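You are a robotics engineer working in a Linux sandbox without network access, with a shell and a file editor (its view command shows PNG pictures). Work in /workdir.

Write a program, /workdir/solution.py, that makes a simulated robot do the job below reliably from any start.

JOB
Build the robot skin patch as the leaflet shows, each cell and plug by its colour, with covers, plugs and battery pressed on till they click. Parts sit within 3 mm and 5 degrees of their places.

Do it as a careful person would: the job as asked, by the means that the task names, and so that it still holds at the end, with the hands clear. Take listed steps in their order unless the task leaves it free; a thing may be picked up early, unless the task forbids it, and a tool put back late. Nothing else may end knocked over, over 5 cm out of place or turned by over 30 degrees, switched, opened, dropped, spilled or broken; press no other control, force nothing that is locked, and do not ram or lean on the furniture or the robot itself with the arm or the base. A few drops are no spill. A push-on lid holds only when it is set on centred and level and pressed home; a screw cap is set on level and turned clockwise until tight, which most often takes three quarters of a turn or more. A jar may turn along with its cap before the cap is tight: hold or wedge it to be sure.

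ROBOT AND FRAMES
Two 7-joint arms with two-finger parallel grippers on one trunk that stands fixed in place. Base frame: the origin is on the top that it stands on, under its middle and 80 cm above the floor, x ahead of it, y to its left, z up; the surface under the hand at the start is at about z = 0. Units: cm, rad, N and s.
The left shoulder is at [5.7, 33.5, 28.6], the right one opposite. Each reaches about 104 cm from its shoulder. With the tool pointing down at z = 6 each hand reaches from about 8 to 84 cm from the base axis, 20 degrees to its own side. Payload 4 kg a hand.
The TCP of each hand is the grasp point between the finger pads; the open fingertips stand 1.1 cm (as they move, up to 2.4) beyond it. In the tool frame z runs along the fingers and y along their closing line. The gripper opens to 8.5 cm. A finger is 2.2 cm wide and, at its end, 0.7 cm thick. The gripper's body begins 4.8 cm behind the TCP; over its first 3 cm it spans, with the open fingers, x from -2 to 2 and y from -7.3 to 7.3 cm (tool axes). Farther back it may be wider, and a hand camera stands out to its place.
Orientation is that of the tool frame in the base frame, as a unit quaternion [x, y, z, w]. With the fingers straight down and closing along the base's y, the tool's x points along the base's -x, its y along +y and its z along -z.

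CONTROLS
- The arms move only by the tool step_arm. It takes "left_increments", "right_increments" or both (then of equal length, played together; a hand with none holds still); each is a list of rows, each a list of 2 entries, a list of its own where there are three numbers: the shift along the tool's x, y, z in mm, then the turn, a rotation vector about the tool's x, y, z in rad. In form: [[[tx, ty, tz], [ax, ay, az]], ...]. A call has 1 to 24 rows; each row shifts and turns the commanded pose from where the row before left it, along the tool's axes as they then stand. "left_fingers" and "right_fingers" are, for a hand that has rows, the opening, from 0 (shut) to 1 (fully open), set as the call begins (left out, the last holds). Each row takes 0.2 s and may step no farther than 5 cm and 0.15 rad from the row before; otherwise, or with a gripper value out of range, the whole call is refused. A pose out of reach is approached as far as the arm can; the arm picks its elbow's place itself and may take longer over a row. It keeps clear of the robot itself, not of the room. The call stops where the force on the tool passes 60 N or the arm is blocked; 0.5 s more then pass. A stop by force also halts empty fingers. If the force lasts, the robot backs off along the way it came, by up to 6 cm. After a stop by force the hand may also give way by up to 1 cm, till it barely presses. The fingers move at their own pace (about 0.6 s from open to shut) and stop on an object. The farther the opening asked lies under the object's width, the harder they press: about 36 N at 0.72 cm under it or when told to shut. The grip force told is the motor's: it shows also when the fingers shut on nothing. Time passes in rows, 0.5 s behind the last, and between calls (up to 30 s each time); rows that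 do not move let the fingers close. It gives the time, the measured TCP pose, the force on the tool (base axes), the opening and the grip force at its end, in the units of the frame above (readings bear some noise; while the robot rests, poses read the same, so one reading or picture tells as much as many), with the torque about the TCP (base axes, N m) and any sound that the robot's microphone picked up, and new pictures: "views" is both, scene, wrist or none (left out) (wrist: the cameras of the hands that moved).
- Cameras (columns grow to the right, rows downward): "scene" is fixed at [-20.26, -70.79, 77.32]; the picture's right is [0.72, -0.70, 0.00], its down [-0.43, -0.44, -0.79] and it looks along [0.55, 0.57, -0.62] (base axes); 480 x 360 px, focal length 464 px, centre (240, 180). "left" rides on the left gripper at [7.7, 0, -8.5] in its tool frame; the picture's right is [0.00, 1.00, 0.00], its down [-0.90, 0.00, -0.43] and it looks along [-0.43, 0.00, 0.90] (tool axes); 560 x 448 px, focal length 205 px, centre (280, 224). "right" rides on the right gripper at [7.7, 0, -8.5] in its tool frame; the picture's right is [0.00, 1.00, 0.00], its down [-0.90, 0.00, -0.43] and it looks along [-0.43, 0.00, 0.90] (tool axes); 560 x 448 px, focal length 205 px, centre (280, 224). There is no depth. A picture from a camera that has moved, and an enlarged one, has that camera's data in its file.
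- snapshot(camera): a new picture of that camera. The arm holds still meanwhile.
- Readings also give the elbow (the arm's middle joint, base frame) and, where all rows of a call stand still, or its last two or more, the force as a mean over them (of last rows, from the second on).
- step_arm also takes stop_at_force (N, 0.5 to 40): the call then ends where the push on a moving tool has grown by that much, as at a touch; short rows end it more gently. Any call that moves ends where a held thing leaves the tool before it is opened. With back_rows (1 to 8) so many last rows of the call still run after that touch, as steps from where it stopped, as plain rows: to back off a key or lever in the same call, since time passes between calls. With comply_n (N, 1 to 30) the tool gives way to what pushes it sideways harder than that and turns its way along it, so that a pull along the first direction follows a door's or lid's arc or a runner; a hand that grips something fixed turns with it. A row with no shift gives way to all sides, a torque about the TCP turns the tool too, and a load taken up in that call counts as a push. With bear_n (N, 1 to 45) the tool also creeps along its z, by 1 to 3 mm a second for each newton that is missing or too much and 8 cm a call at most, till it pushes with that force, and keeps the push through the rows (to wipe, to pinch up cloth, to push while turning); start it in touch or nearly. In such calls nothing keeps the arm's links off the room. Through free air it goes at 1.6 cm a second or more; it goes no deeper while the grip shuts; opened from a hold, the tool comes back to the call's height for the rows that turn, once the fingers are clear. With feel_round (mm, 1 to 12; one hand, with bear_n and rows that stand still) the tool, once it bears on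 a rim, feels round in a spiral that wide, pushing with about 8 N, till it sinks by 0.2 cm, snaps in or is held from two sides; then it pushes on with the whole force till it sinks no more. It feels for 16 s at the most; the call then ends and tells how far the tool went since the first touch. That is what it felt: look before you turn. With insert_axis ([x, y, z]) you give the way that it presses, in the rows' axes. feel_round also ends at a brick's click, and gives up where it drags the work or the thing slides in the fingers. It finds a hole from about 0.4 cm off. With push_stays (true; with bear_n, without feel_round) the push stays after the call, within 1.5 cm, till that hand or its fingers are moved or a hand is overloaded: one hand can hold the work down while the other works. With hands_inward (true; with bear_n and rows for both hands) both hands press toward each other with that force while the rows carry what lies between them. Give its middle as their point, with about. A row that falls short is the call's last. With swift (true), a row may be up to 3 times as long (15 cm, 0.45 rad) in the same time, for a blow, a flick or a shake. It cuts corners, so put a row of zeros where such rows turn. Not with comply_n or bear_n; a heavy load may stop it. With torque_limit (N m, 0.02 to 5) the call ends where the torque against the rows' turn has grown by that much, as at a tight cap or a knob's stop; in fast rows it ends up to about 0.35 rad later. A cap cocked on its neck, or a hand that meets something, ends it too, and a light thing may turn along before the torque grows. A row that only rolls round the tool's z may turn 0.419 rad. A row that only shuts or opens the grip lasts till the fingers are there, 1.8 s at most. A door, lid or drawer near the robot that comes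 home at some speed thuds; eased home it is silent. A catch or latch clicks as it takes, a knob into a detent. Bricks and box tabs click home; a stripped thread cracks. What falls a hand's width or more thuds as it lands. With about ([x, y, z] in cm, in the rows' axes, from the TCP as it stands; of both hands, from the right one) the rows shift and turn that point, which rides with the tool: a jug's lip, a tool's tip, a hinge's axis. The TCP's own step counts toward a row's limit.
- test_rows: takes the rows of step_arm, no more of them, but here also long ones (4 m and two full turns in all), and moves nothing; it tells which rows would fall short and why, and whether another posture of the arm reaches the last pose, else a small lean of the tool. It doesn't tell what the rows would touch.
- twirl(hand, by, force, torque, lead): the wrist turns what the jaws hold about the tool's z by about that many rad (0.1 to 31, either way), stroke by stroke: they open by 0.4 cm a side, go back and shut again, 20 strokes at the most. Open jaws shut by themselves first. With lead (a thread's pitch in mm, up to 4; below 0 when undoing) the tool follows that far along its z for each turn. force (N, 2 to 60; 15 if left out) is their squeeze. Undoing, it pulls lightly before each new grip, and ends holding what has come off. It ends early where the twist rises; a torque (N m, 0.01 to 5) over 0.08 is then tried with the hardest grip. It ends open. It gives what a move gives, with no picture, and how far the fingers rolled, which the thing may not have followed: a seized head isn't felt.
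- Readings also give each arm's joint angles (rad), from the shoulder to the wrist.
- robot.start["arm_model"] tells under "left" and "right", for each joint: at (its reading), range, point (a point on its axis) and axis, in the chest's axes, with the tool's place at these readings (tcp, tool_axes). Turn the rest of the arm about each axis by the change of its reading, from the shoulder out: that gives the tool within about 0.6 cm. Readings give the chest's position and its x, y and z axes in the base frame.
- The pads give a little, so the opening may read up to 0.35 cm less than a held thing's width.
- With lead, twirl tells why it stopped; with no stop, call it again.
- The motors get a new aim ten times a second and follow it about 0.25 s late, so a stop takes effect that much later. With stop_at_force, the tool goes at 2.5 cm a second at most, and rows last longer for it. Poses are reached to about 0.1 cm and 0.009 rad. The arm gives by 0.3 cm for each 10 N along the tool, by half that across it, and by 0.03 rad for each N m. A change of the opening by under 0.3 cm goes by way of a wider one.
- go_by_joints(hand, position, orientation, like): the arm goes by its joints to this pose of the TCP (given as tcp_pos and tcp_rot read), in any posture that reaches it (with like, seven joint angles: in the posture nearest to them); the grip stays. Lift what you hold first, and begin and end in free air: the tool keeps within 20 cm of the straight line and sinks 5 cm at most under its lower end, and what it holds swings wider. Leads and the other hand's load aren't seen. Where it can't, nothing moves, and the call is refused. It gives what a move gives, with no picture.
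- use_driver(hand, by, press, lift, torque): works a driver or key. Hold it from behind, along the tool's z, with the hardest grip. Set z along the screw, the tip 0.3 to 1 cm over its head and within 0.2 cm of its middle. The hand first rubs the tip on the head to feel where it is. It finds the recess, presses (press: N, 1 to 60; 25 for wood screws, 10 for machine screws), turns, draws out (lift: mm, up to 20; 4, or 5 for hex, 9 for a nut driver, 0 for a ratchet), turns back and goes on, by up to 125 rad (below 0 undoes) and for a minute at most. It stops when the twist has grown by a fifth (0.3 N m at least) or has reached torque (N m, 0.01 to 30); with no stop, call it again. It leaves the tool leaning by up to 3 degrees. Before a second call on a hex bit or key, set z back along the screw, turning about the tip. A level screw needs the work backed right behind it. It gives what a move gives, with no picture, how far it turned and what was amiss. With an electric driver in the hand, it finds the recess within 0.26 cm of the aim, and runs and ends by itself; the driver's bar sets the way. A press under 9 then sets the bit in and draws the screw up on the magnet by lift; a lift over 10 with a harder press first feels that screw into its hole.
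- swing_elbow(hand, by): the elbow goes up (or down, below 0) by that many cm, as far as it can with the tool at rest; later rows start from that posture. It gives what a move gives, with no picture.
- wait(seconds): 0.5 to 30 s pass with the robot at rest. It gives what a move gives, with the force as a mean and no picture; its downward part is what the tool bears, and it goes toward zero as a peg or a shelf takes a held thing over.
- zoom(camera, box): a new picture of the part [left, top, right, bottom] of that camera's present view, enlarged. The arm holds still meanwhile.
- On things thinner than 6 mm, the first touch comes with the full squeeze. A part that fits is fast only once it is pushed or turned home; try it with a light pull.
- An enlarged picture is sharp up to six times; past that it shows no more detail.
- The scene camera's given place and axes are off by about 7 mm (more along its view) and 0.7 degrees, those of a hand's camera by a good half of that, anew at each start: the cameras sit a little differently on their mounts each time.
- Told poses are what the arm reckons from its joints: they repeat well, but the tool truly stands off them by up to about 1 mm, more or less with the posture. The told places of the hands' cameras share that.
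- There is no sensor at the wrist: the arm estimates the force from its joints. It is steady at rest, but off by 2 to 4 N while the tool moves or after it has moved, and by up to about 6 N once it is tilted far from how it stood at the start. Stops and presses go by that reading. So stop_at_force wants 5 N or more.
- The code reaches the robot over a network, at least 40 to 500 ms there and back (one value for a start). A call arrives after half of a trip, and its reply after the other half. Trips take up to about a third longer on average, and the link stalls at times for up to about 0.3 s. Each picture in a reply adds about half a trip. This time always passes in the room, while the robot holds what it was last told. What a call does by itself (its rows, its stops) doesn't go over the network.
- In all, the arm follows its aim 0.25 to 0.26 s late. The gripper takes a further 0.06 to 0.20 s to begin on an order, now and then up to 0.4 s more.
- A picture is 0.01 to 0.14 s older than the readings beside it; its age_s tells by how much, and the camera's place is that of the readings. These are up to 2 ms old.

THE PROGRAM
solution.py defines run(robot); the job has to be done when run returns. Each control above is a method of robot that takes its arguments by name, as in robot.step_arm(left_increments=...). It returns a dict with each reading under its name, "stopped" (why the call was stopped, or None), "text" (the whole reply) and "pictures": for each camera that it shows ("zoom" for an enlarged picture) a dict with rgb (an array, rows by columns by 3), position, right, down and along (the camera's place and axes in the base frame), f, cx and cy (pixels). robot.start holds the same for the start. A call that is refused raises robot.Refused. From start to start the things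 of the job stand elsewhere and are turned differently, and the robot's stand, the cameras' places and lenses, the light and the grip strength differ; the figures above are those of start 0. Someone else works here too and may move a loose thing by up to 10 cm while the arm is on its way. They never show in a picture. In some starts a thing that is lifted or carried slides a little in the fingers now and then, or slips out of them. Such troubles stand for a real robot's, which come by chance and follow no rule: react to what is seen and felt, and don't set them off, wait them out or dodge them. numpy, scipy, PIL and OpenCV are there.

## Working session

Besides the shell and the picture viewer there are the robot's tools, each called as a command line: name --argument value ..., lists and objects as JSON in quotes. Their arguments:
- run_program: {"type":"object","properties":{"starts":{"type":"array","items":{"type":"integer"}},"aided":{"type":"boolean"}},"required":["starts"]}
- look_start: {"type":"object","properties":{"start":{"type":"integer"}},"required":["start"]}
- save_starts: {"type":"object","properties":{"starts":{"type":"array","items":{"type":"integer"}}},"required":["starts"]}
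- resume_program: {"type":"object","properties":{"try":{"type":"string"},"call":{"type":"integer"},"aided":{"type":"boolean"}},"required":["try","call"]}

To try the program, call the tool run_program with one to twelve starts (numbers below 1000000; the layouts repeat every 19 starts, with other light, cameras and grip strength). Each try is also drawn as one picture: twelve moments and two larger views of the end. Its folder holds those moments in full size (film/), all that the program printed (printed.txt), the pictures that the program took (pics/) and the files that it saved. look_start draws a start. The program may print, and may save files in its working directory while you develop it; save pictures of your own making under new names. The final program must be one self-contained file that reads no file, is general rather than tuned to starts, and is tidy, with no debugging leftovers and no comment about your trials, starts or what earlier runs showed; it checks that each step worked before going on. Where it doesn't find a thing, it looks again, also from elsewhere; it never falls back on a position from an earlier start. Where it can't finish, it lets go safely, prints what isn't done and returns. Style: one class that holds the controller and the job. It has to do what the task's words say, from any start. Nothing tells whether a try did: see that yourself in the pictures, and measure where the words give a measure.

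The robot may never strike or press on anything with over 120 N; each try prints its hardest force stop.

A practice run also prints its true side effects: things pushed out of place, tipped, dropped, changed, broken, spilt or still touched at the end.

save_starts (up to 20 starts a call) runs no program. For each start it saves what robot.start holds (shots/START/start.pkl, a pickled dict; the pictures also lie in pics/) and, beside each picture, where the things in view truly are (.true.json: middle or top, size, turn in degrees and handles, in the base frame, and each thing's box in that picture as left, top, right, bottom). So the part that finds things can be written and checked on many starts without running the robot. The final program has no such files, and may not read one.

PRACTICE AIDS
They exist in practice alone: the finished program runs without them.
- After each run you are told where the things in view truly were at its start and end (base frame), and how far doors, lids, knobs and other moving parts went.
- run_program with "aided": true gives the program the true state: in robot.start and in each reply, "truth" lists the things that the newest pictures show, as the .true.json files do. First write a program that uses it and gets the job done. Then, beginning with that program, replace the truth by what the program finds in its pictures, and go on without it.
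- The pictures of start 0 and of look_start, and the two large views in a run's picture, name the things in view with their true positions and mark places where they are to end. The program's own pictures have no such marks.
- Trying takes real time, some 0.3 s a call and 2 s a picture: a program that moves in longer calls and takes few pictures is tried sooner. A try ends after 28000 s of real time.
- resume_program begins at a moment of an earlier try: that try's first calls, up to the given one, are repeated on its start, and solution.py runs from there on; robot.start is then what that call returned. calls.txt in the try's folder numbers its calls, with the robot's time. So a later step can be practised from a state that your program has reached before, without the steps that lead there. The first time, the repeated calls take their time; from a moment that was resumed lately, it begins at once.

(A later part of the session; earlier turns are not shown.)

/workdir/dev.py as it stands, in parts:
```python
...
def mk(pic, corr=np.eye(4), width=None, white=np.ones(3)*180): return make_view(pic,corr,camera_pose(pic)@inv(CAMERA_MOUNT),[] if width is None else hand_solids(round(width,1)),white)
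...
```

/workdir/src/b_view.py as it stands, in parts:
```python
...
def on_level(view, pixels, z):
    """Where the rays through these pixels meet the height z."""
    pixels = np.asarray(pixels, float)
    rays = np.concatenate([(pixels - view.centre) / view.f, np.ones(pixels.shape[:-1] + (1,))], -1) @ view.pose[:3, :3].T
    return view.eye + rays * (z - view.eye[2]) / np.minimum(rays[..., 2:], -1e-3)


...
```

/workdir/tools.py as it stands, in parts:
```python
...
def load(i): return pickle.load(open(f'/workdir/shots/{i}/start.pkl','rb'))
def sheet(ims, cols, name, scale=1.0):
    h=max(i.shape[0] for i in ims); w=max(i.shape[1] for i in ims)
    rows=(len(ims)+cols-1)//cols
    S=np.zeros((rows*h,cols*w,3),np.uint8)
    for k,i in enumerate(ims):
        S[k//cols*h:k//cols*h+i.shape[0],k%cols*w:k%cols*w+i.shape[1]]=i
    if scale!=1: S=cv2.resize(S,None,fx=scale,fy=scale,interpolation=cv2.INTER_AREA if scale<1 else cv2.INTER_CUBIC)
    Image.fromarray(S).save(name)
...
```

run_program --starts '[10,11,12,13,14,15,16,17,18]'

```text
start 10: the program ran to its end; ended at 54 s after 26 calls; force stops 0; side effects: none; picture: runs/012_start10/film.png
truly, at the start (base frame, cm): skin carrier middle [21.1, -7.6, 1.0], turned -95.0 degrees; range cell middle [26.2, 24.9, 1.5], turned -90.0 degrees; force cell middle [33.0, 18.1, 1.5], turned -90.0 degrees; heat cell middle [34.1, 36.3, 1.3], turned 102.0 degrees; force cell middle [26.2, 31.7, 1.5], turned -90.0 degrees; force cell middle [26.2, 18.1, 1.5], turned -90.0 degrees; range cell middle [35.9, 26.5, 1.5], turned 118.0 degrees; heat cell middle [28.2, 12.1, 1.5], turned -179.0 degrees; skin hub middle [16.6, -53.7, 1.4], turned 24.0 degrees; cell cover middle [33.2, -28.0, 1.5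], turned -90.0 degrees; cell cover middle [33.2, -35.0, 1.5], turned -90.0 degrees; cell cover middle [35.0, -43.5, 1.5], turned 80.0 degrees; cell cover middle [34.7, -52.8, 1.4], turned -148.0 degrees; cell cover middle [23.3, -26.5, 1.5], turned 59.0 degrees; cell cover middle [23.4, -34.2, 1.5], turned -146.0 degrees; cell cover middle [25.7, -42.0, 1.5], turned -90.0 degrees
truly, at the end (base frame, cm): skin carrier middle [21.1, -7.6, 1.0], turned -95.0 degrees; range cell middle [26.2, 24.9, 1.5], turned -90.0 degrees; force cell middle [33.0, 18.1, 1.5], turned -90.0 degrees; heat cell middle [34.1, 36.3, 1.3], turned 102.0 degrees; force cell middle [26.2, 31.7, 1.5], turned -90.0 degrees; force cell middle [26.2, 18.1, 1.5], turned -90.0 degrees; range cell middle [35.9, 26.5, 1.5], turned 118.0 degrees; heat cell middle [28.2, 12.1, 1.5], turned -179.0 degrees; skin hub middle [16.6, -53.7, 1.4], turned 24.0 degrees; cell cover middle [33.2, -28.0, 1.5], turned -90.0 degrees; cell cover middle [33.2, -35.0, 1.5], turned -90.0 degrees; cell cover middle [35.0, -43.5, 1.5], turned 80.0 degrees; cell cover middle [34.7, -52.8, 1.4], turned -148.0 degrees; cell cover middle [23.3, -26.5, 1.5], turned 59.0 degrees; cell cover middle [23.4, -34.2, 1.5], turned -146.0 degrees; cell cover middle [25.7, -42.0, 1.5], turned -90.0 degrees

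start 11: the program ran to its end; ended at 73 s after 32 calls; force stops 0; side effects: none; picture: runs/012_start11/film.png
truly, at the start (base frame, cm): skin carrier middle [23.2, -3.5, 1.0], turned -87.0 degrees; range cell middle [27.3, 33.3, 1.5], turned 22.0 degrees; force cell middle [31.4, 25.7, 1.5], turned 106.0 degrees; heat cell middle [33.0, 36.7, 1.5], turned -90.0 degrees; force cell middle [21.2, 39.4, 1.5], turned -45.0 degrees; force cell middle [23.6, 20.6, 1.5], turned 148.0 degrees; range cell middle [35.5, 31.3, 1.5], turned 156.0 degrees; heat cell middle [28.8, 18.8, 1.5], turned 176.0 degrees; skin hub middle [15.1, -24.4, 1.5], turned -94.0 degrees; cell cover middle [33.2, -23.0, 1.5], turned -90.0 degrees; cell cover middle [33.2, -30.0, 1.5], turned -90.0 degrees; cell cover middle [33.2, -37.0, 1.5], turned -90.0 degrees; cell cover middle [26.6, -56.5, 0.9], turned 155.0 degrees; cell cover middle [25.2, -21.4, 1.5], turned -127.0 degrees; cell cover middle [25.7, -30.0, 1.5], turned -90.0 degrees; cell cover middle [22.3, -37.6, 1.5], turned -158.0 degrees
truly, at the end (base frame, cm): skin carrier middle [23.2, -3.5, 1.0], turned -87.0 degrees; range cell middle [27.3, 33.3, 1.5], turned 22.0 degrees; force cell middle [31.4, 25.7, 1.5], turned 106.0 degrees; heat cell middle [33.0, 36.7, 1.5], turned -90.0 degrees; force cell middle [21.2, 39.4, 1.5], turned -45.0 degrees; force cell middle [23.6, 20.6, 1.5], turned 148.0 degrees; range cell middle [35.5, 31.3, 1.5], turned 156.0 degrees; heat cell middle [28.8, 18.8, 1.5], turned 176.0 degrees; skin hub middle [15.1, -24.4, 1.5], turned -94.0 degrees; cell cover middle [33.2, -23.0, 1.5], turned -90.0 degrees; cell cover middle [33.2, -30.0, 1.5], turned -90.0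 degrees; cell cover middle [33.2, -37.0, 1.5], turned -90.0 degrees; cell cover middle [26.6, -56.5, 0.9], turned 155.0 degrees; cell cover middle [25.2, -21.4, 1.5], turned -127.0 degrees; cell cover middle [25.7, -30.0, 1.5], turned -90.0 degrees; cell cover middle [22.3, -37.6, 1.5], turned -158.0 degrees

start 12: the program ran to its end; ended at 83 s after 34 calls; force stops 0; side effects: none; picture: runs/012_start12/film.png
truly, at the start (base frame, cm): skin carrier middle [31.0, 0.4, 1.0], turned -91.0 degrees; range cell middle [31.2, 34.9, 1.5], turned -90.0 degrees; force cell middle [41.1, 29.1, 1.5], turned 170.0 degrees; heat cell middle [41.9, 43.6, 1.4], turned 133.0 degrees; force cell middle [32.9, 40.4, 1.5], turned -6.0 degrees; force cell middle [31.2, 28.1, 1.5], turned -90.0 degrees; range cell middle [41.2, 35.8, 1.5], turned 10.0 degrees; heat cell middle [35.3, 22.8, 1.5], turned -78.0 degrees; skin hub middle [20.9, -20.0, 1.5], turned -89.0 degrees; cell cover middle [38.2, -18.0, 1.5], turned -90.0 degrees; cell cover middle [38.2, -25.0, 1.5], turned -90.0 degrees; cell cover middle [39.9, -32.5, 1.5], turned 85.0 degrees; cell cover middle [38.0, -50.8, 0.9], turned -174.0 degrees; cell cover middle [30.7, -18.0, 1.5], turned -90.0 degrees; cell cover middle [32.3, -25.9, 1.5], turned 0.0 degrees; cell cover middle [30.7, -32.0, 1.5], turned -90.0 degrees
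truly, at the end (base frame, cm): skin carrier middle [31.0, 0.4, 1.0], turned -91.0 degrees; range cell middle [31.2, 34.9, 1.5], turned -90.0 degrees; force cell middle [41.1, 29.1, 1.5], turned 170.0 degrees; heat cell middle [41.9, 43.6, 1.4], turned 133.0 degrees; force cell middle [32.9, 40.4, 1.5], turned -6.0 degrees; force cell middle [31.2, 28.1, 1.5], turned -90.0 degrees; range cell middle [41.2, 35.8, 1.5], turned 10.0 degrees; heat cell middle [35.3, 22.8, 1.5], turned -78.0 degrees; skin hub middle [20.9, -20.0, 1.5], turned -89.0 degrees; cell cover middle [38.2, -18.0, 1.5], turned -90.0 degrees; cell cover middle [38.2, -25.0, 1.5], turned -90.0 degrees; cell cover middle [39.9, -32.5, 1.5], turned 85.0 degrees; cell cover middle [38.0, -50.8, 0.9], turned -174.0 degrees; cell cover middle [30.7, -18.0, 1.5], turned -90.0 degrees; cell cover middle [32.3, -25.9, 1.5], turned 0.0 degrees; cell cover middle [30.7, -32.0, 1.5], turned -90.0 degrees

start 13: the program ran to its end; ended at 74 s after 34 calls; force stops 0; side effects: none; picture: runs/012_start13/film.png
truly, at the start (base frame, cm): skin carrier middle [31.4, -4.6, 1.0], turned -91.0 degrees; range cell middle [29.0, 33.1, 1.5], turned -164.0 degrees; force cell middle [37.3, 24.7, 1.5], turned 70.0 degrees; heat cell middle [40.3, 37.6, 1.5], turned 159.0 degrees; force cell middle [30.1, 39.2, 1.5], turned -53.0 degrees; force cell middle [26.7, 18.9, 1.5], turned -99.0 degrees; range cell middle [38.0, 29.9, 1.5], turned -90.0 degrees; heat cell middle [39.4, 12.8, 1.5], turned 171.0 degrees; skin hub middle [21.0, -25.1, 1.5], turned -22.0 degrees; cell cover middle [38.2, -23.0, 1.5], turned -90.0 degrees; cell cover middle [38.2, -30.0, 1.5], turned -90.0 degrees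; cell cover middle [38.2, -37.0, 1.5], turned -90.0 degrees; cell cover middle [27.3, -54.0, 0.9], turned -106.0 degrees; cell cover middle [30.7, -23.0, 1.5], turned -90.0 degrees; cell cover middle [30.7, -30.0, 1.5], turned -90.0 degrees; cell cover middle [27.2, -37.6, 1.5], turned -9.0 degrees
truly, at the end (base frame, cm): skin carrier middle [31.4, -4.6, 1.0], turned -91.0 degrees; range cell middle [29.0, 33.1, 1.5], turned -164.0 degrees; force cell middle [37.3, 24.7, 1.5], turned 70.0 degrees; heat cell middle [40.3, 37.6, 1.5], turned 159.0 degrees; force cell middle [30.1, 39.2, 1.5], turned -53.0 degrees; force cell middle [26.7, 18.9, 1.5], turned -99.0 degrees; range cell middle [38.0, 29.9, 1.5], turned -90.0 degrees; heat cell middle [39.4, 12.8, 1.5], turned 171.0 degrees; skin hub middle [21.0, -25.1, 1.5], turned -22.0 degrees; cell cover middle [38.2, -23.0, 1.5], turned -90.0 degrees; cell cover middle [38.2, -30.0, 1.5], turned -90.0 degrees; cell cover middle [38.2, -37.0, 1.5], turned -90.0 degrees; cell cover middle [27.3, -54.0, 0.9], turned -106.0 degrees; cell cover middle [30.7, -23.0, 1.5], turned -90.0 degrees; cell cover middle [30.7, -30.0, 1.5], turned -90.0 degrees; cell cover middle [27.2, -37.6, 1.5], turned -9.0 degrees

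start 14: the program ran to its end; ended at 64 s after 30 calls; force stops 0; side effects: none; picture: runs/012_start14/film.png
truly, at the start (base frame, cm): skin carrier middle [27.0, -9.1, 1.0], turned -84.0 degrees; range cell middle [31.2, 24.9, 1.5], turned -90.0 degrees; force cell middle [40.3, 17.8, 1.5], turned -115.0 degrees; heat cell middle [42.8, 35.1, 1.3], turned 83.0 degrees; force cell middle [25.4, 37.1, 1.2], turned -150.0 degrees; force cell middle [31.2, 18.1, 1.5], turned -90.0 degrees; range cell middle [38.0, 24.9, 1.5], turned -90.0 degrees; heat cell middle [35.5, 8.8, 1.5], turned -68.0 degrees; skin hub middle [23.8, -33.4, 1.5], turned -176.0 degrees; cell cover middle [38.2, -28.0, 1.5], turned -90.0 degrees; cell cover middle [38.2, -35.0, 1.5], turned -90.0 degrees; cell cover middle [38.2, -42.0, 1.5], turned -90.0 degrees; cell cover middle [34.7, -54.3, 1.3], turned -23.0 degrees; cell cover middle [30.7, -28.0, 1.5], turned -90.0 degrees; cell cover middle [30.7, -35.0, 1.5], turned -90.0 degrees; cell cover middle [30.7, -42.0, 1.5], turned -90.0 degrees
truly, at the end (base frame, cm): skin carrier middle [27.0, -9.1, 1.0], turned -84.0 degrees; range cell middle [31.2, 24.9, 1.5], turned -90.0 degrees; force cell middle [40.3, 17.8, 1.5], turned -115.0 degrees; heat cell middle [42.8, 35.1, 1.3], turned 83.0 degrees; force cell middle [25.4, 37.1, 1.2], turned -150.0 degrees; force cell middle [31.2, 18.1, 1.5], turned -90.0 degrees; range cell middle [38.0, 24.9, 1.5], turned -90.0 degrees; heat cell middle [35.5, 8.8, 1.5], turned -68.0 degrees; skin hub middle [23.8, -33.4, 1.5], turned -176.0 degrees; cell cover middle [38.2, -28.0, 1.5], turned -90.0 degrees; cell cover middle [38.2, -35.0, 1.5], turned -90.0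 degrees; cell cover middle [38.2, -42.0, 1.5], turned -90.0 degrees; cell cover middle [34.7, -54.3, 1.3], turned -23.0 degrees; cell cover middle [30.7, -28.0, 1.5], turned -90.0 degrees; cell cover middle [30.7, -35.0, 1.5], turned -90.0 degrees; cell cover middle [30.7, -42.0, 1.5], turned -90.0 degrees

start 15: the program ran to its end; ended at 68 s after 32 calls; force stops 0; side effects: none; picture: runs/012_start15/film.png
truly, at the start (base frame, cm): skin carrier middle [23.3, -5.1, 1.0], turned -93.0 degrees; range cell middle [31.2, 29.9, 1.5], turned -90.0 degrees; force cell middle [40.8, 24.9, 1.5], turned -60.0 degrees; heat cell middle [42.9, 38.5, 1.2], turned 35.0 degrees; force cell middle [35.9, 35.5, 1.5], turned -81.0 degrees; force cell middle [29.9, 21.7, 1.5], turned -61.0 degrees; range cell middle [38.0, 29.9, 1.5], turned -90.0 degrees; heat cell middle [38.0, 16.3, 1.5], turned -90.0 degrees; skin hub middle [19.4, -28.9, 1.4], turned 120.0 degrees; cell cover middle [38.2, -23.0, 1.5], turned -90.0 degrees; cell cover middle [38.2, -30.0, 1.5], turned -90.0 degrees; cell cover middle [40.7, -36.4, 1.5], turned 179.0 degrees; cell cover middle [37.5, -47.0, 1.5], turned -9.0 degrees; cell cover middle [31.9, -22.9, 1.5], turned 90.0 degrees; cell cover middle [30.7, -30.0, 1.5], turned -90.0 degrees; cell cover middle [30.9, -39.0, 1.5], turned -98.0 degrees
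truly, at the end (base frame, cm): skin carrier middle [23.3, -5.1, 1.0], turned -93.0 degrees; range cell middle [31.2, 29.9, 1.5], turned -90.0 degrees; force cell middle [40.8, 24.9, 1.5], turned -60.0 degrees; heat cell middle [42.9, 38.5, 1.2], turned 35.0 degrees; force cell middle [35.9, 35.5, 1.5], turned -81.0 degrees; force cell middle [29.9, 21.7, 1.5], turned -61.0 degrees; range cell middle [38.0, 29.9, 1.5], turned -90.0 degrees; heat cell middle [38.0, 16.3, 1.5], turned -90.0 degrees; skin hub middle [19.4, -28.9, 1.4], turned 120.0 degrees; cell cover middle [38.2, -23.0, 1.5], turned -90.0 degrees; cell cover middle [38.2, -30.0, 1.5], turned -90.0 degrees; cell cover middle [40.7, -36.4, 1.5], turned 179.0 degrees; cell cover middle [37.5, -47.0, 1.5], turned -9.0 degrees; cell cover middle [31.9, -22.9, 1.5], turned 90.0 degrees; cell cover middle [30.7, -30.0, 1.5], turned -90.0 degrees; cell cover middle [30.9, -39.0, 1.5], turned -98.0 degrees

start 16: the program ran to its end; ended at 80 s after 34 calls; force stops 0; side effects: none; picture: runs/012_start16/film.png
truly, at the start (base frame, cm): skin carrier middle [23.4, -3.0, 1.0], turned -93.0 degrees; range cell middle [27.7, 29.5, 1.5], turned -69.0 degrees; force cell middle [33.0, 23.1, 1.5], turned -90.0 degrees; heat cell middle [36.1, 36.6, 1.5], turned -1.0 degrees; force cell middle [29.2, 39.8, 1.5], turned 115.0 degrees; force cell middle [26.2, 23.1, 1.5], turned -90.0 degrees; range cell middle [33.0, 29.9, 1.5], turned -90.0 degrees; heat cell middle [31.6, 17.7, 1.5], turned 78.0 degrees; skin hub middle [14.9, -21.9, 1.4], turned -59.0 degrees; cell cover middle [33.2, -23.0, 1.5], turned -90.0 degrees; cell cover middle [34.7, -30.0, 1.5], turned 79.0 degrees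; cell cover middle [33.2, -37.0, 1.5], turned -90.0 degrees; cell cover middle [31.0, -54.9, 0.9], turned 45.0 degrees; cell cover middle [25.7, -23.0, 1.5], turned -90.0 degrees; cell cover middle [25.7, -30.0, 1.5], turned -90.0 degrees; cell cover middle [25.7, -37.0, 1.5], turned -90.0 degrees
truly, at the end (base frame, cm): skin carrier middle [23.4, -3.0, 1.0], turned -93.0 degrees; range cell middle [27.7, 29.5, 1.5], turned -69.0 degrees; force cell middle [33.0, 23.1, 1.5], turned -90.0 degrees; heat cell middle [36.1, 36.6, 1.5], turned -1.0 degrees; force cell middle [29.2, 39.8, 1.5], turned 115.0 degrees; force cell middle [26.2, 23.1, 1.5], turned -90.0 degrees; range cell middle [33.0, 29.9, 1.5], turned -90.0 degrees; heat cell middle [31.6, 17.7, 1.5], turned 78.0 degrees; skin hub middle [14.9, -21.9, 1.4], turned -59.0 degrees; cell cover middle [33.2, -23.0, 1.5], turned -90.0 degrees; cell cover middle [34.7, -30.0, 1.5], turned 79.0 degrees; cell cover middle [33.2, -37.0, 1.5], turned -90.0 degrees; cell cover middle [31.0, -54.9, 0.9], turned 45.0 degrees; cell cover middle [25.7, -23.0, 1.5], turned -90.0 degrees; cell cover middle [25.7, -30.0, 1.5], turned -90.0 degrees; cell cover middle [25.7, -37.0, 1.5], turned -90.0 degrees

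start 17: the program ran to its end; ended at 75 s after 34 calls; force stops 0; side effects: none; picture: runs/012_start17/film.png
truly, at the start (base frame, cm): skin carrier middle [27.2, 2.7, 1.0], turned -86.0 degrees; range cell middle [31.2, 34.9, 1.5], turned -90.0 degrees; force cell middle [38.0, 28.1, 1.5], turned -90.0 degrees; heat cell middle [39.8, 43.1, 1.5], turned -20.0 degrees; force cell middle [28.4, 46.1, 1.4], turned -121.0 degrees; force cell middle [29.0, 23.3, 1.5], turned -2.0 degrees; range cell middle [38.0, 34.9, 1.5], turned -90.0 degrees; heat cell middle [35.1, 21.7, 1.5], turned 77.0 degrees; skin hub middle [22.3, -24.9, 1.5], turned -43.0 degrees; cell cover middle [40.2, -19.5, 1.5], turned -95.0 degrees; cell cover middle [39.6, -26.5, 1.5], turned -95.0 degrees; cell cover middle [40.6, -35.7, 1.5], turned -104.0 degrees; cell cover middle [30.5, -49.5, 0.9], turned -69.0 degrees; cell cover middle [32.7, -18.9, 1.5], turned -95.0 degrees; cell cover middle [32.1, -25.8, 1.5], turned -95.0 degrees; cell cover middle [31.5, -32.8, 1.5], turned -95.0 degrees
truly, at the end (base frame, cm): skin carrier middle [27.2, 2.7, 1.0], turned -86.0 degrees; range cell middle [31.2, 34.9, 1.5], turned -90.0 degrees; force cell middle [38.0, 28.1, 1.5], turned -90.0 degrees; heat cell middle [39.8, 43.1, 1.5], turned -20.0 degrees; force cell middle [28.4, 46.1, 1.4], turned -121.0 degrees; force cell middle [29.0, 23.3, 1.5], turned -2.0 degrees; range cell middle [38.0, 34.9, 1.5], turned -90.0 degrees; heat cell middle [35.1, 21.7, 1.5], turned 77.0 degrees; skin hub middle [22.3, -24.9, 1.5], turned -43.0 degrees; cell cover middle [40.2, -19.5, 1.5], turned -95.0 degrees; cell cover middle [39.6, -26.5, 1.5], turned -95.0 degrees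; cell cover middle [40.6, -35.7, 1.5], turned -104.0 degrees; cell cover middle [30.5, -49.5, 0.9], turned -69.0 degrees; cell cover middle [32.7, -18.9, 1.5], turned -95.0 degrees; cell cover middle [32.1, -25.8, 1.5], turned -95.0 degrees; cell cover middle [31.5, -32.8, 1.5], turned -95.0 degrees

start 18: the program ran to its end; ended at 79 s after 34 calls; force stops 0; side effects: none; picture: runs/012_start18/film.png
truly, at the start (base frame, cm): skin carrier middle [29.8, 4.8, 1.0], turned -91.0 degrees; range cell middle [31.2, 39.9, 1.5], turned -90.0 degrees; force cell middle [41.0, 33.6, 1.5], turned -12.0 degrees; heat cell middle [42.3, 49.9, 1.3], turned 58.0 degrees; force cell middle [31.2, 46.7, 1.5], turned -90.0 degrees; force cell middle [32.6, 35.0, 1.5], turned -157.0 degrees; range cell middle [42.1, 38.8, 1.4], turned 179.0 degrees; heat cell middle [34.7, 24.2, 1.5], turned -74.0 degrees; skin hub middle [20.0, -19.6, 1.5], turned 81.0 degrees; cell cover middle [38.2, -13.0, 1.5], turned -90.0 degrees; cell cover middle [38.2, -20.0, 1.5], turned -90.0 degrees; cell cover middle [38.2, -27.0, 1.5], turned -90.0 degrees; cell cover middle [39.3, -38.2, 1.4], turned 165.0 degrees; cell cover middle [30.7, -13.0, 1.5], turned -90.0 degrees; cell cover middle [30.7, -20.0, 1.5], turned -90.0 degrees; cell cover middle [30.7, -27.0, 1.5], turned -90.0 degrees
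truly, at the end (base frame, cm): skin carrier middle [29.8, 4.8, 1.0], turned -91.0 degrees; range cell middle [31.2, 39.9, 1.5], turned -90.0 degrees; force cell middle [41.0, 33.6, 1.5], turned -12.0 degrees; heat cell middle [42.3, 49.9, 1.3], turned 58.0 degrees; force cell middle [31.2, 46.7, 1.5], turned -90.0 degrees; force cell middle [32.6, 35.0, 1.5], turned -157.0 degrees; range cell middle [42.1, 38.8, 1.4], turned 179.0 degrees; heat cell middle [34.7, 24.2, 1.5], turned -74.0 degrees; skin hub middle [20.0, -19.6, 1.5], turned 81.0 degrees; cell cover middle [38.2, -13.0, 1.5], turned -90.0 degrees; cell cover middle [38.2, -20.0, 1.5], turned -90.0 degrees; cell cover middle [38.2, -27.0, 1.5], turned -90.0 degrees; cell cover middle [39.3, -38.2, 1.4], turned 165.0 degrees; cell cover middle [30.7, -13.0, 1.5], turned -90.0 degrees; cell cover middle [30.7, -20.0, 1.5], turned -90.0 degrees; cell cover middle [30.7, -27.0, 1.5], turned -90.0 degrees
```

```bash
cd /workdir; cat >> tools.py <<'EOF'
def stations(i):
    return pickle.load(open(sorted(glob.glob(f'/workdir/runs/01[012]_start{i}/stations.pkl'))[-1],'rb'))
EOF
python -c "
from tools import *
S=stations(0)['log']; print([(s['hand'],s['tag'],s['pic']['rgb'].shape,round(s['pic']['f'],1)) for s in S])
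ims=[]
for i in (4,9,16):
    S=stations(i)['log']; ims+=[S[k]['pic']['rgb'] for k in (2,4,7)]
sheet(ims,3,'tmp/a.png',1.0)
"
```

```text
[('left', 58, (448, 560, 3), 328.0), ('left', 44, (448, 560, 3), 328.0), ('left', 28, (448, 560, 3), 328.0), ('left', 12, (448, 560, 3), 328.0), ('left', 0, (448, 560, 3), 328.0), ('right', 58, (448, 560, 3), 328.0), ('right', 44, (448, 560, 3), 328.0), ('right', 28, (448, 560, 3), 328.0), ('right', 12, (448, 560, 3), 328.0), ('right', 0, (448, 560, 3), 328.0)]
```

View /workdir/tmp/a.png

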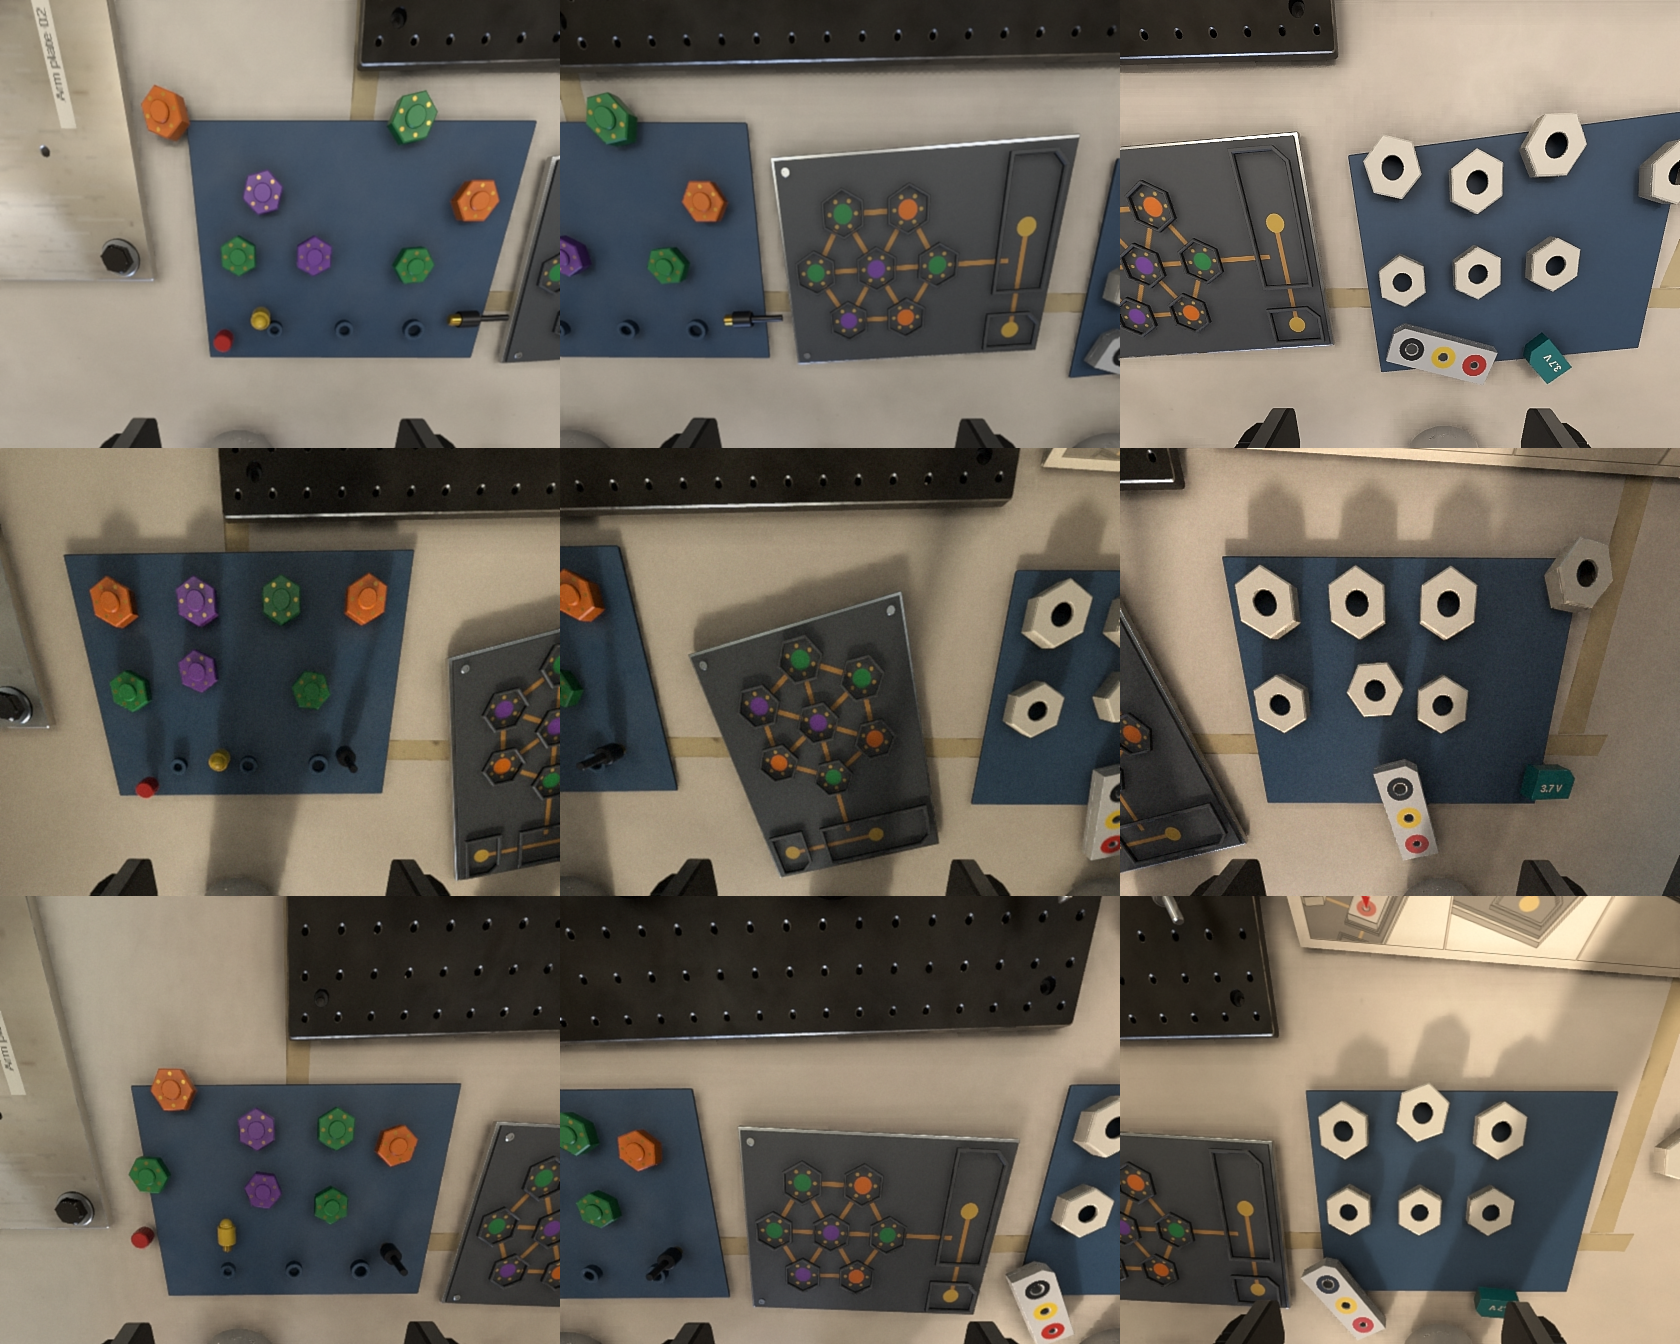

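```bash
cd /workdir; cat > t8.py <<'EOF'
from dev import *
import matplotlib; matplotlib.use('Agg'); import matplotlib.pyplot as plt
def white_of(rgb):
    px=rgb[::4,::4].reshape(-1,3).astype(float); b=px.min(1)
    lo,hi=np.percentile(b,[75,92]); return np.median(px[(b>=lo)&(b<=hi)],0)
fig,ax=plt.subplots(2,1,figsize=(16,12)); H=[];Sa=[];V=[]
for i in range(19):
    S=stations(i)['log']; out=[]
    for h in (0,5):
        w=np.median([white_of(s['pic']['rgb']) for s in S[h:h+5]],0); out.append(w.round())
        for s in S[h+2:h+5]:
            v=mk(s['pic'])
            t=cv2.blur(v.tones,(5,5))/w.astype(np.float32); hsv=cv2.cvtColor(t,cv2.COLOR_RGB2HSV)
            sd=np.sqrt(np.maximum(cv2.blur(v.tones**2,(5,5))-cv2.blur(v.tones,(5,5))**2,0)).mean(2)
            yy,xx=np.mgrid[:448,:560]; P=on_level(v,np.stack([xx,yy],-1),1)
            m=(sd<6)&(P[...,0]<44)&(hsv[...,1]>.2)
            H.append(hsv[m])
    print(i,out,[white_of(s['pic']['rgb']).round().astype(int).tolist() for s in S[2:5]])
H=np.vstack(H); h=(H[:,0]+30)%360-30
from matplotlib.colors import LogNorm
ax[0].hist2d(h,H[:,1],bins=(360,80),norm=LogNorm()); m=H[:,1]>.45; ax[1].hist2d(h[m],H[m,2],bins=(360,80),norm=LogNorm())
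for a in ax: a.set_xticks(range(-30,331,15))
plt.tight_layout(); plt.savefig('tmp/a.png',dpi=90)
EOF
python t8.py
```

```text
Traceback (most recent call last):
  File "/workdir/t8.py", line 2, in <module>
    import matplotlib; matplotlib.use('Agg'); import matplotlib.pyplot as plt
    ^^^^^^^^^^^^^^^^^
ModuleNotFoundError: No module named 'matplotlib'
```

View /workdir/tmp/a.png

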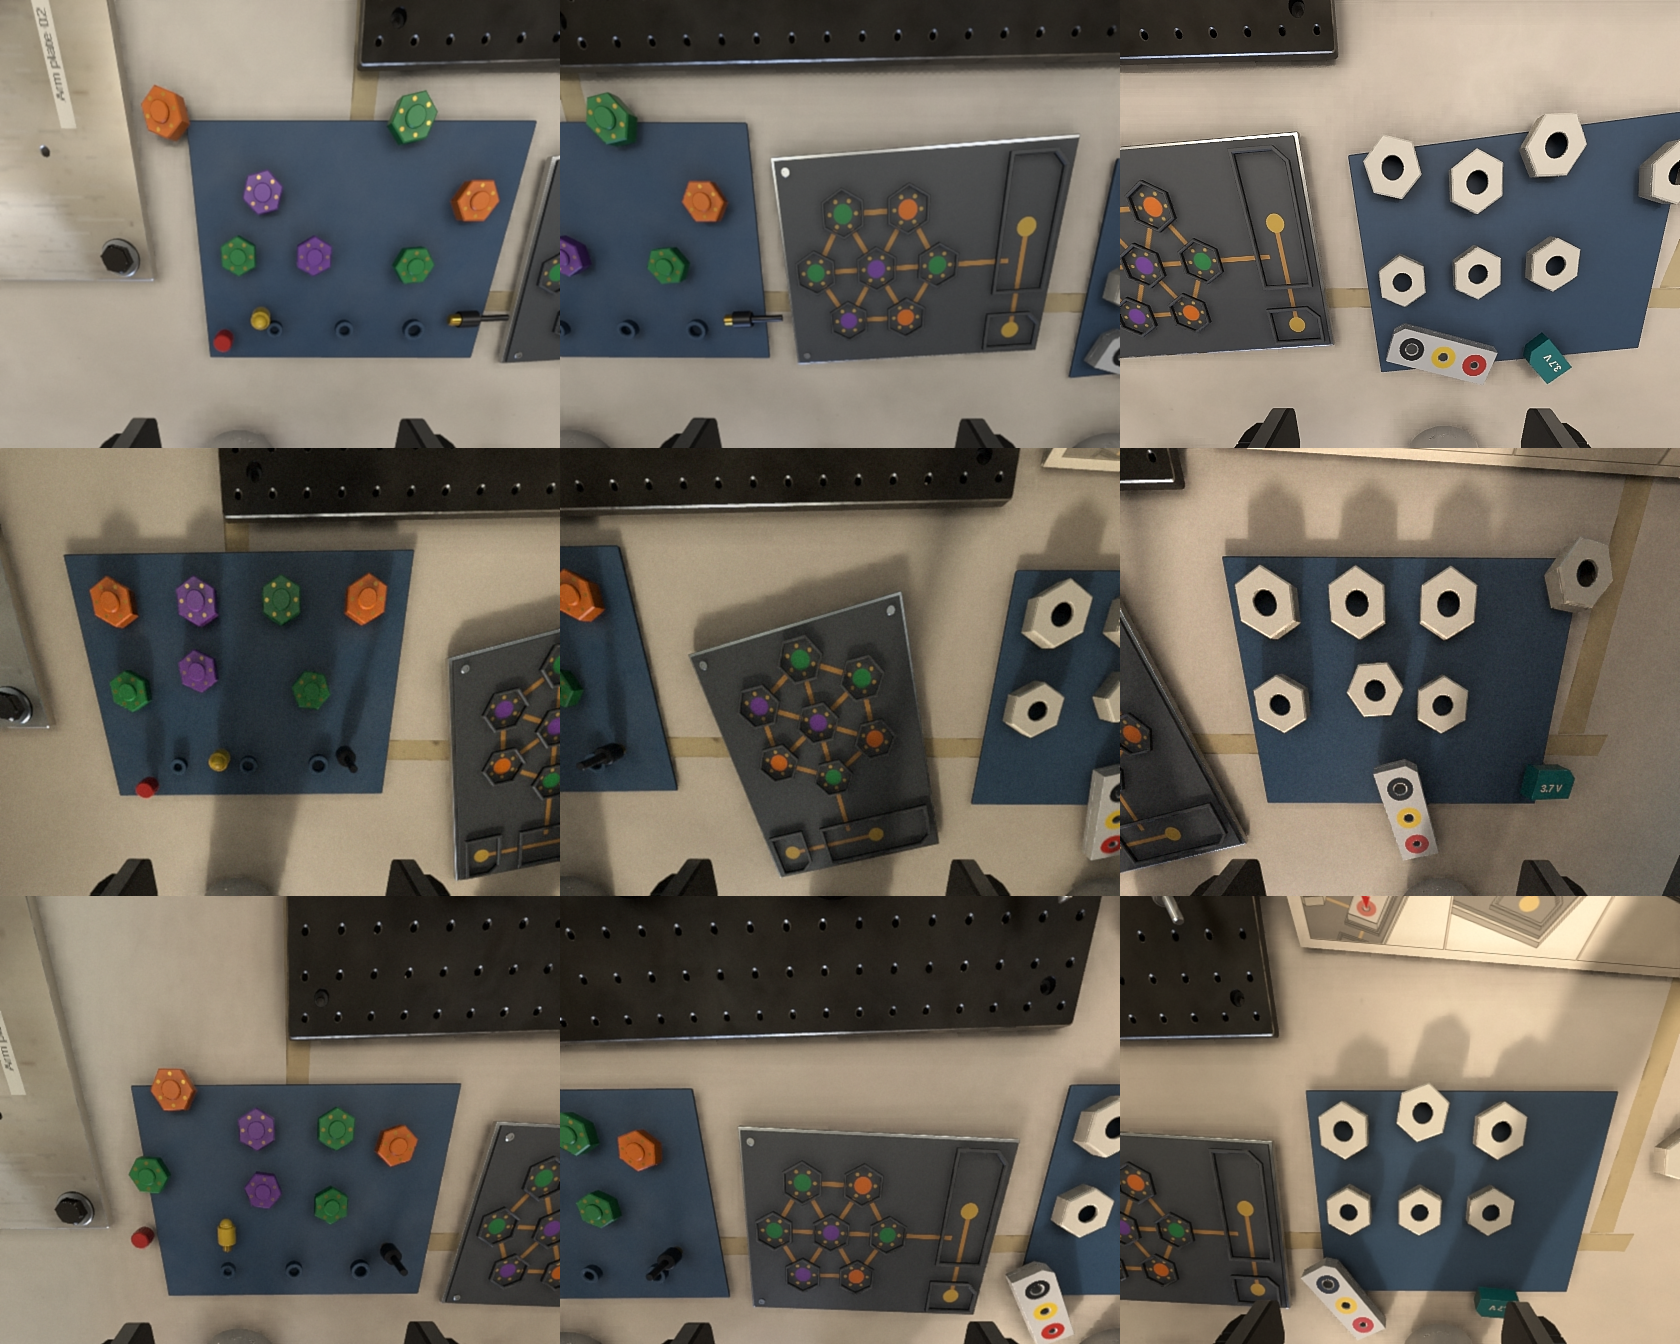

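```bash
cd /workdir; python - <<'EOF'
s=open('t8.py').read()
s=s.replace("import matplotlib; matplotlib.use('Agg'); import matplotlib.pyplot as plt\n","").replace("fig,ax=plt.subplots(2,1,figsize=(16,12)); ","")
s=s[:s.index("from matplotlib.colors")]+'''
ims=[]
for m,k in ((H[:,1]>0,1),(H[:,1]>.45,2)):
    A=np.histogram2d(H[m,k],h[m],bins=(100,360),range=((0,1),(-30,330)))[0][::-1]
    im=cv2.resize(cv2.applyColorMap(np.clip(np.log1p(A)*32,0,255).astype(np.uint8),cv2.COLORMAP_TURBO)[...,::-1],None,fx=3.5,fy=3,interpolation=0).copy()
    for x in range(-30,331,15): cv2.putText(im,str(x),(int((x+30)*3.5),295),0,.4,(255,255,255)); cv2.line(im,(int((x+30)*3.5),270),(int((x+30)*3.5),300),(255,255,255))
    for y in range(10): cv2.putText(im,'-%.1f'%(y/10),(0,304-y*30),0,.4,(255,255,255))
    ims.append(im)
sheet(ims,1,'tmp/b.png')
'''
open('t8.py','w').write(s)
EOF
python t8.py
```

```text
0 [array([170., 154., 133.]), array([202., 168., 141.])] [[162, 146, 127], [181, 164, 144], [159, 144, 126]]
1 [array([217., 208., 195.]), array([182., 176., 168.])] [[212, 203, 189], [217, 208, 195], [237, 227, 215]]
2 [array([194., 174., 145.]), array([149., 136., 114.])] [[161, 145, 120], [194, 174, 145], [204, 183, 152]]
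3 [array([187., 181., 164.]), array([144., 137., 123.])] [[187, 181, 164], [163, 158, 144], [158, 153, 140]]
4 [array([181., 171., 155.]), array([210., 193., 174.])] [[181, 171, 155], [158, 150, 137], [158, 150, 137]]
5 [array([235., 219., 207.]), array([227., 218., 214.])] [[235, 219, 207], [226, 211, 199], [214, 199, 189]]
6 [array([177., 162., 151.]), array([147., 136., 126.])] [[177, 162, 151], [152, 140, 131], [166, 153, 144]]
7 [array([228., 213., 182.]), array([184., 170., 150.])] [[229, 213, 186], [220, 204, 179], [211, 196, 173]]
8 [array([144., 129., 113.]), array([172., 150., 128.])] [[135, 121, 106], [144, 129, 111], [149, 132, 114]]
9 [array([163., 148., 124.]), array([184., 164., 141.])] [[166, 151, 126], [186, 168, 140], [163, 148, 124]]
10 [array([214., 198., 177.]), array([166., 156., 141.])] [[217, 202, 182], [201, 186, 167], [187, 172, 155]]
11 [array([191., 169., 144.]), array([215., 191., 164.])] [[187, 165, 141], [192, 169, 145], [169, 150, 129]]
12 [array([199., 187., 165.]), array([165., 158., 143.])] [[199, 187, 165], [177, 166, 148], [166, 156, 140]]
13 [array([201., 186., 162.]), array([180., 166., 150.])] [[201, 186, 162], [184, 171, 151], [195, 182, 161]]
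14 [array([154., 145., 126.]), array([175., 157., 138.])] [[139, 130, 112], [150, 140, 121], [154, 145, 126]]
15 [array([217., 202., 184.]), array([187., 170., 150.])] [[186, 173, 156], [217, 202, 184], [214, 198, 181]]
16 [array([164., 153., 133.]), array([209., 184., 154.])] [[166, 153, 133], [157, 142, 121], [164, 148, 126]]
17 [array([169., 155., 142.]), array([159., 150., 135.])] [[167, 152, 138], [150, 137, 125], [169, 155, 142]]
18 [array([207., 188., 175.]), array([203., 190., 180.])] [[204, 185, 172], [210, 192, 180], [215, 196, 185]]
```

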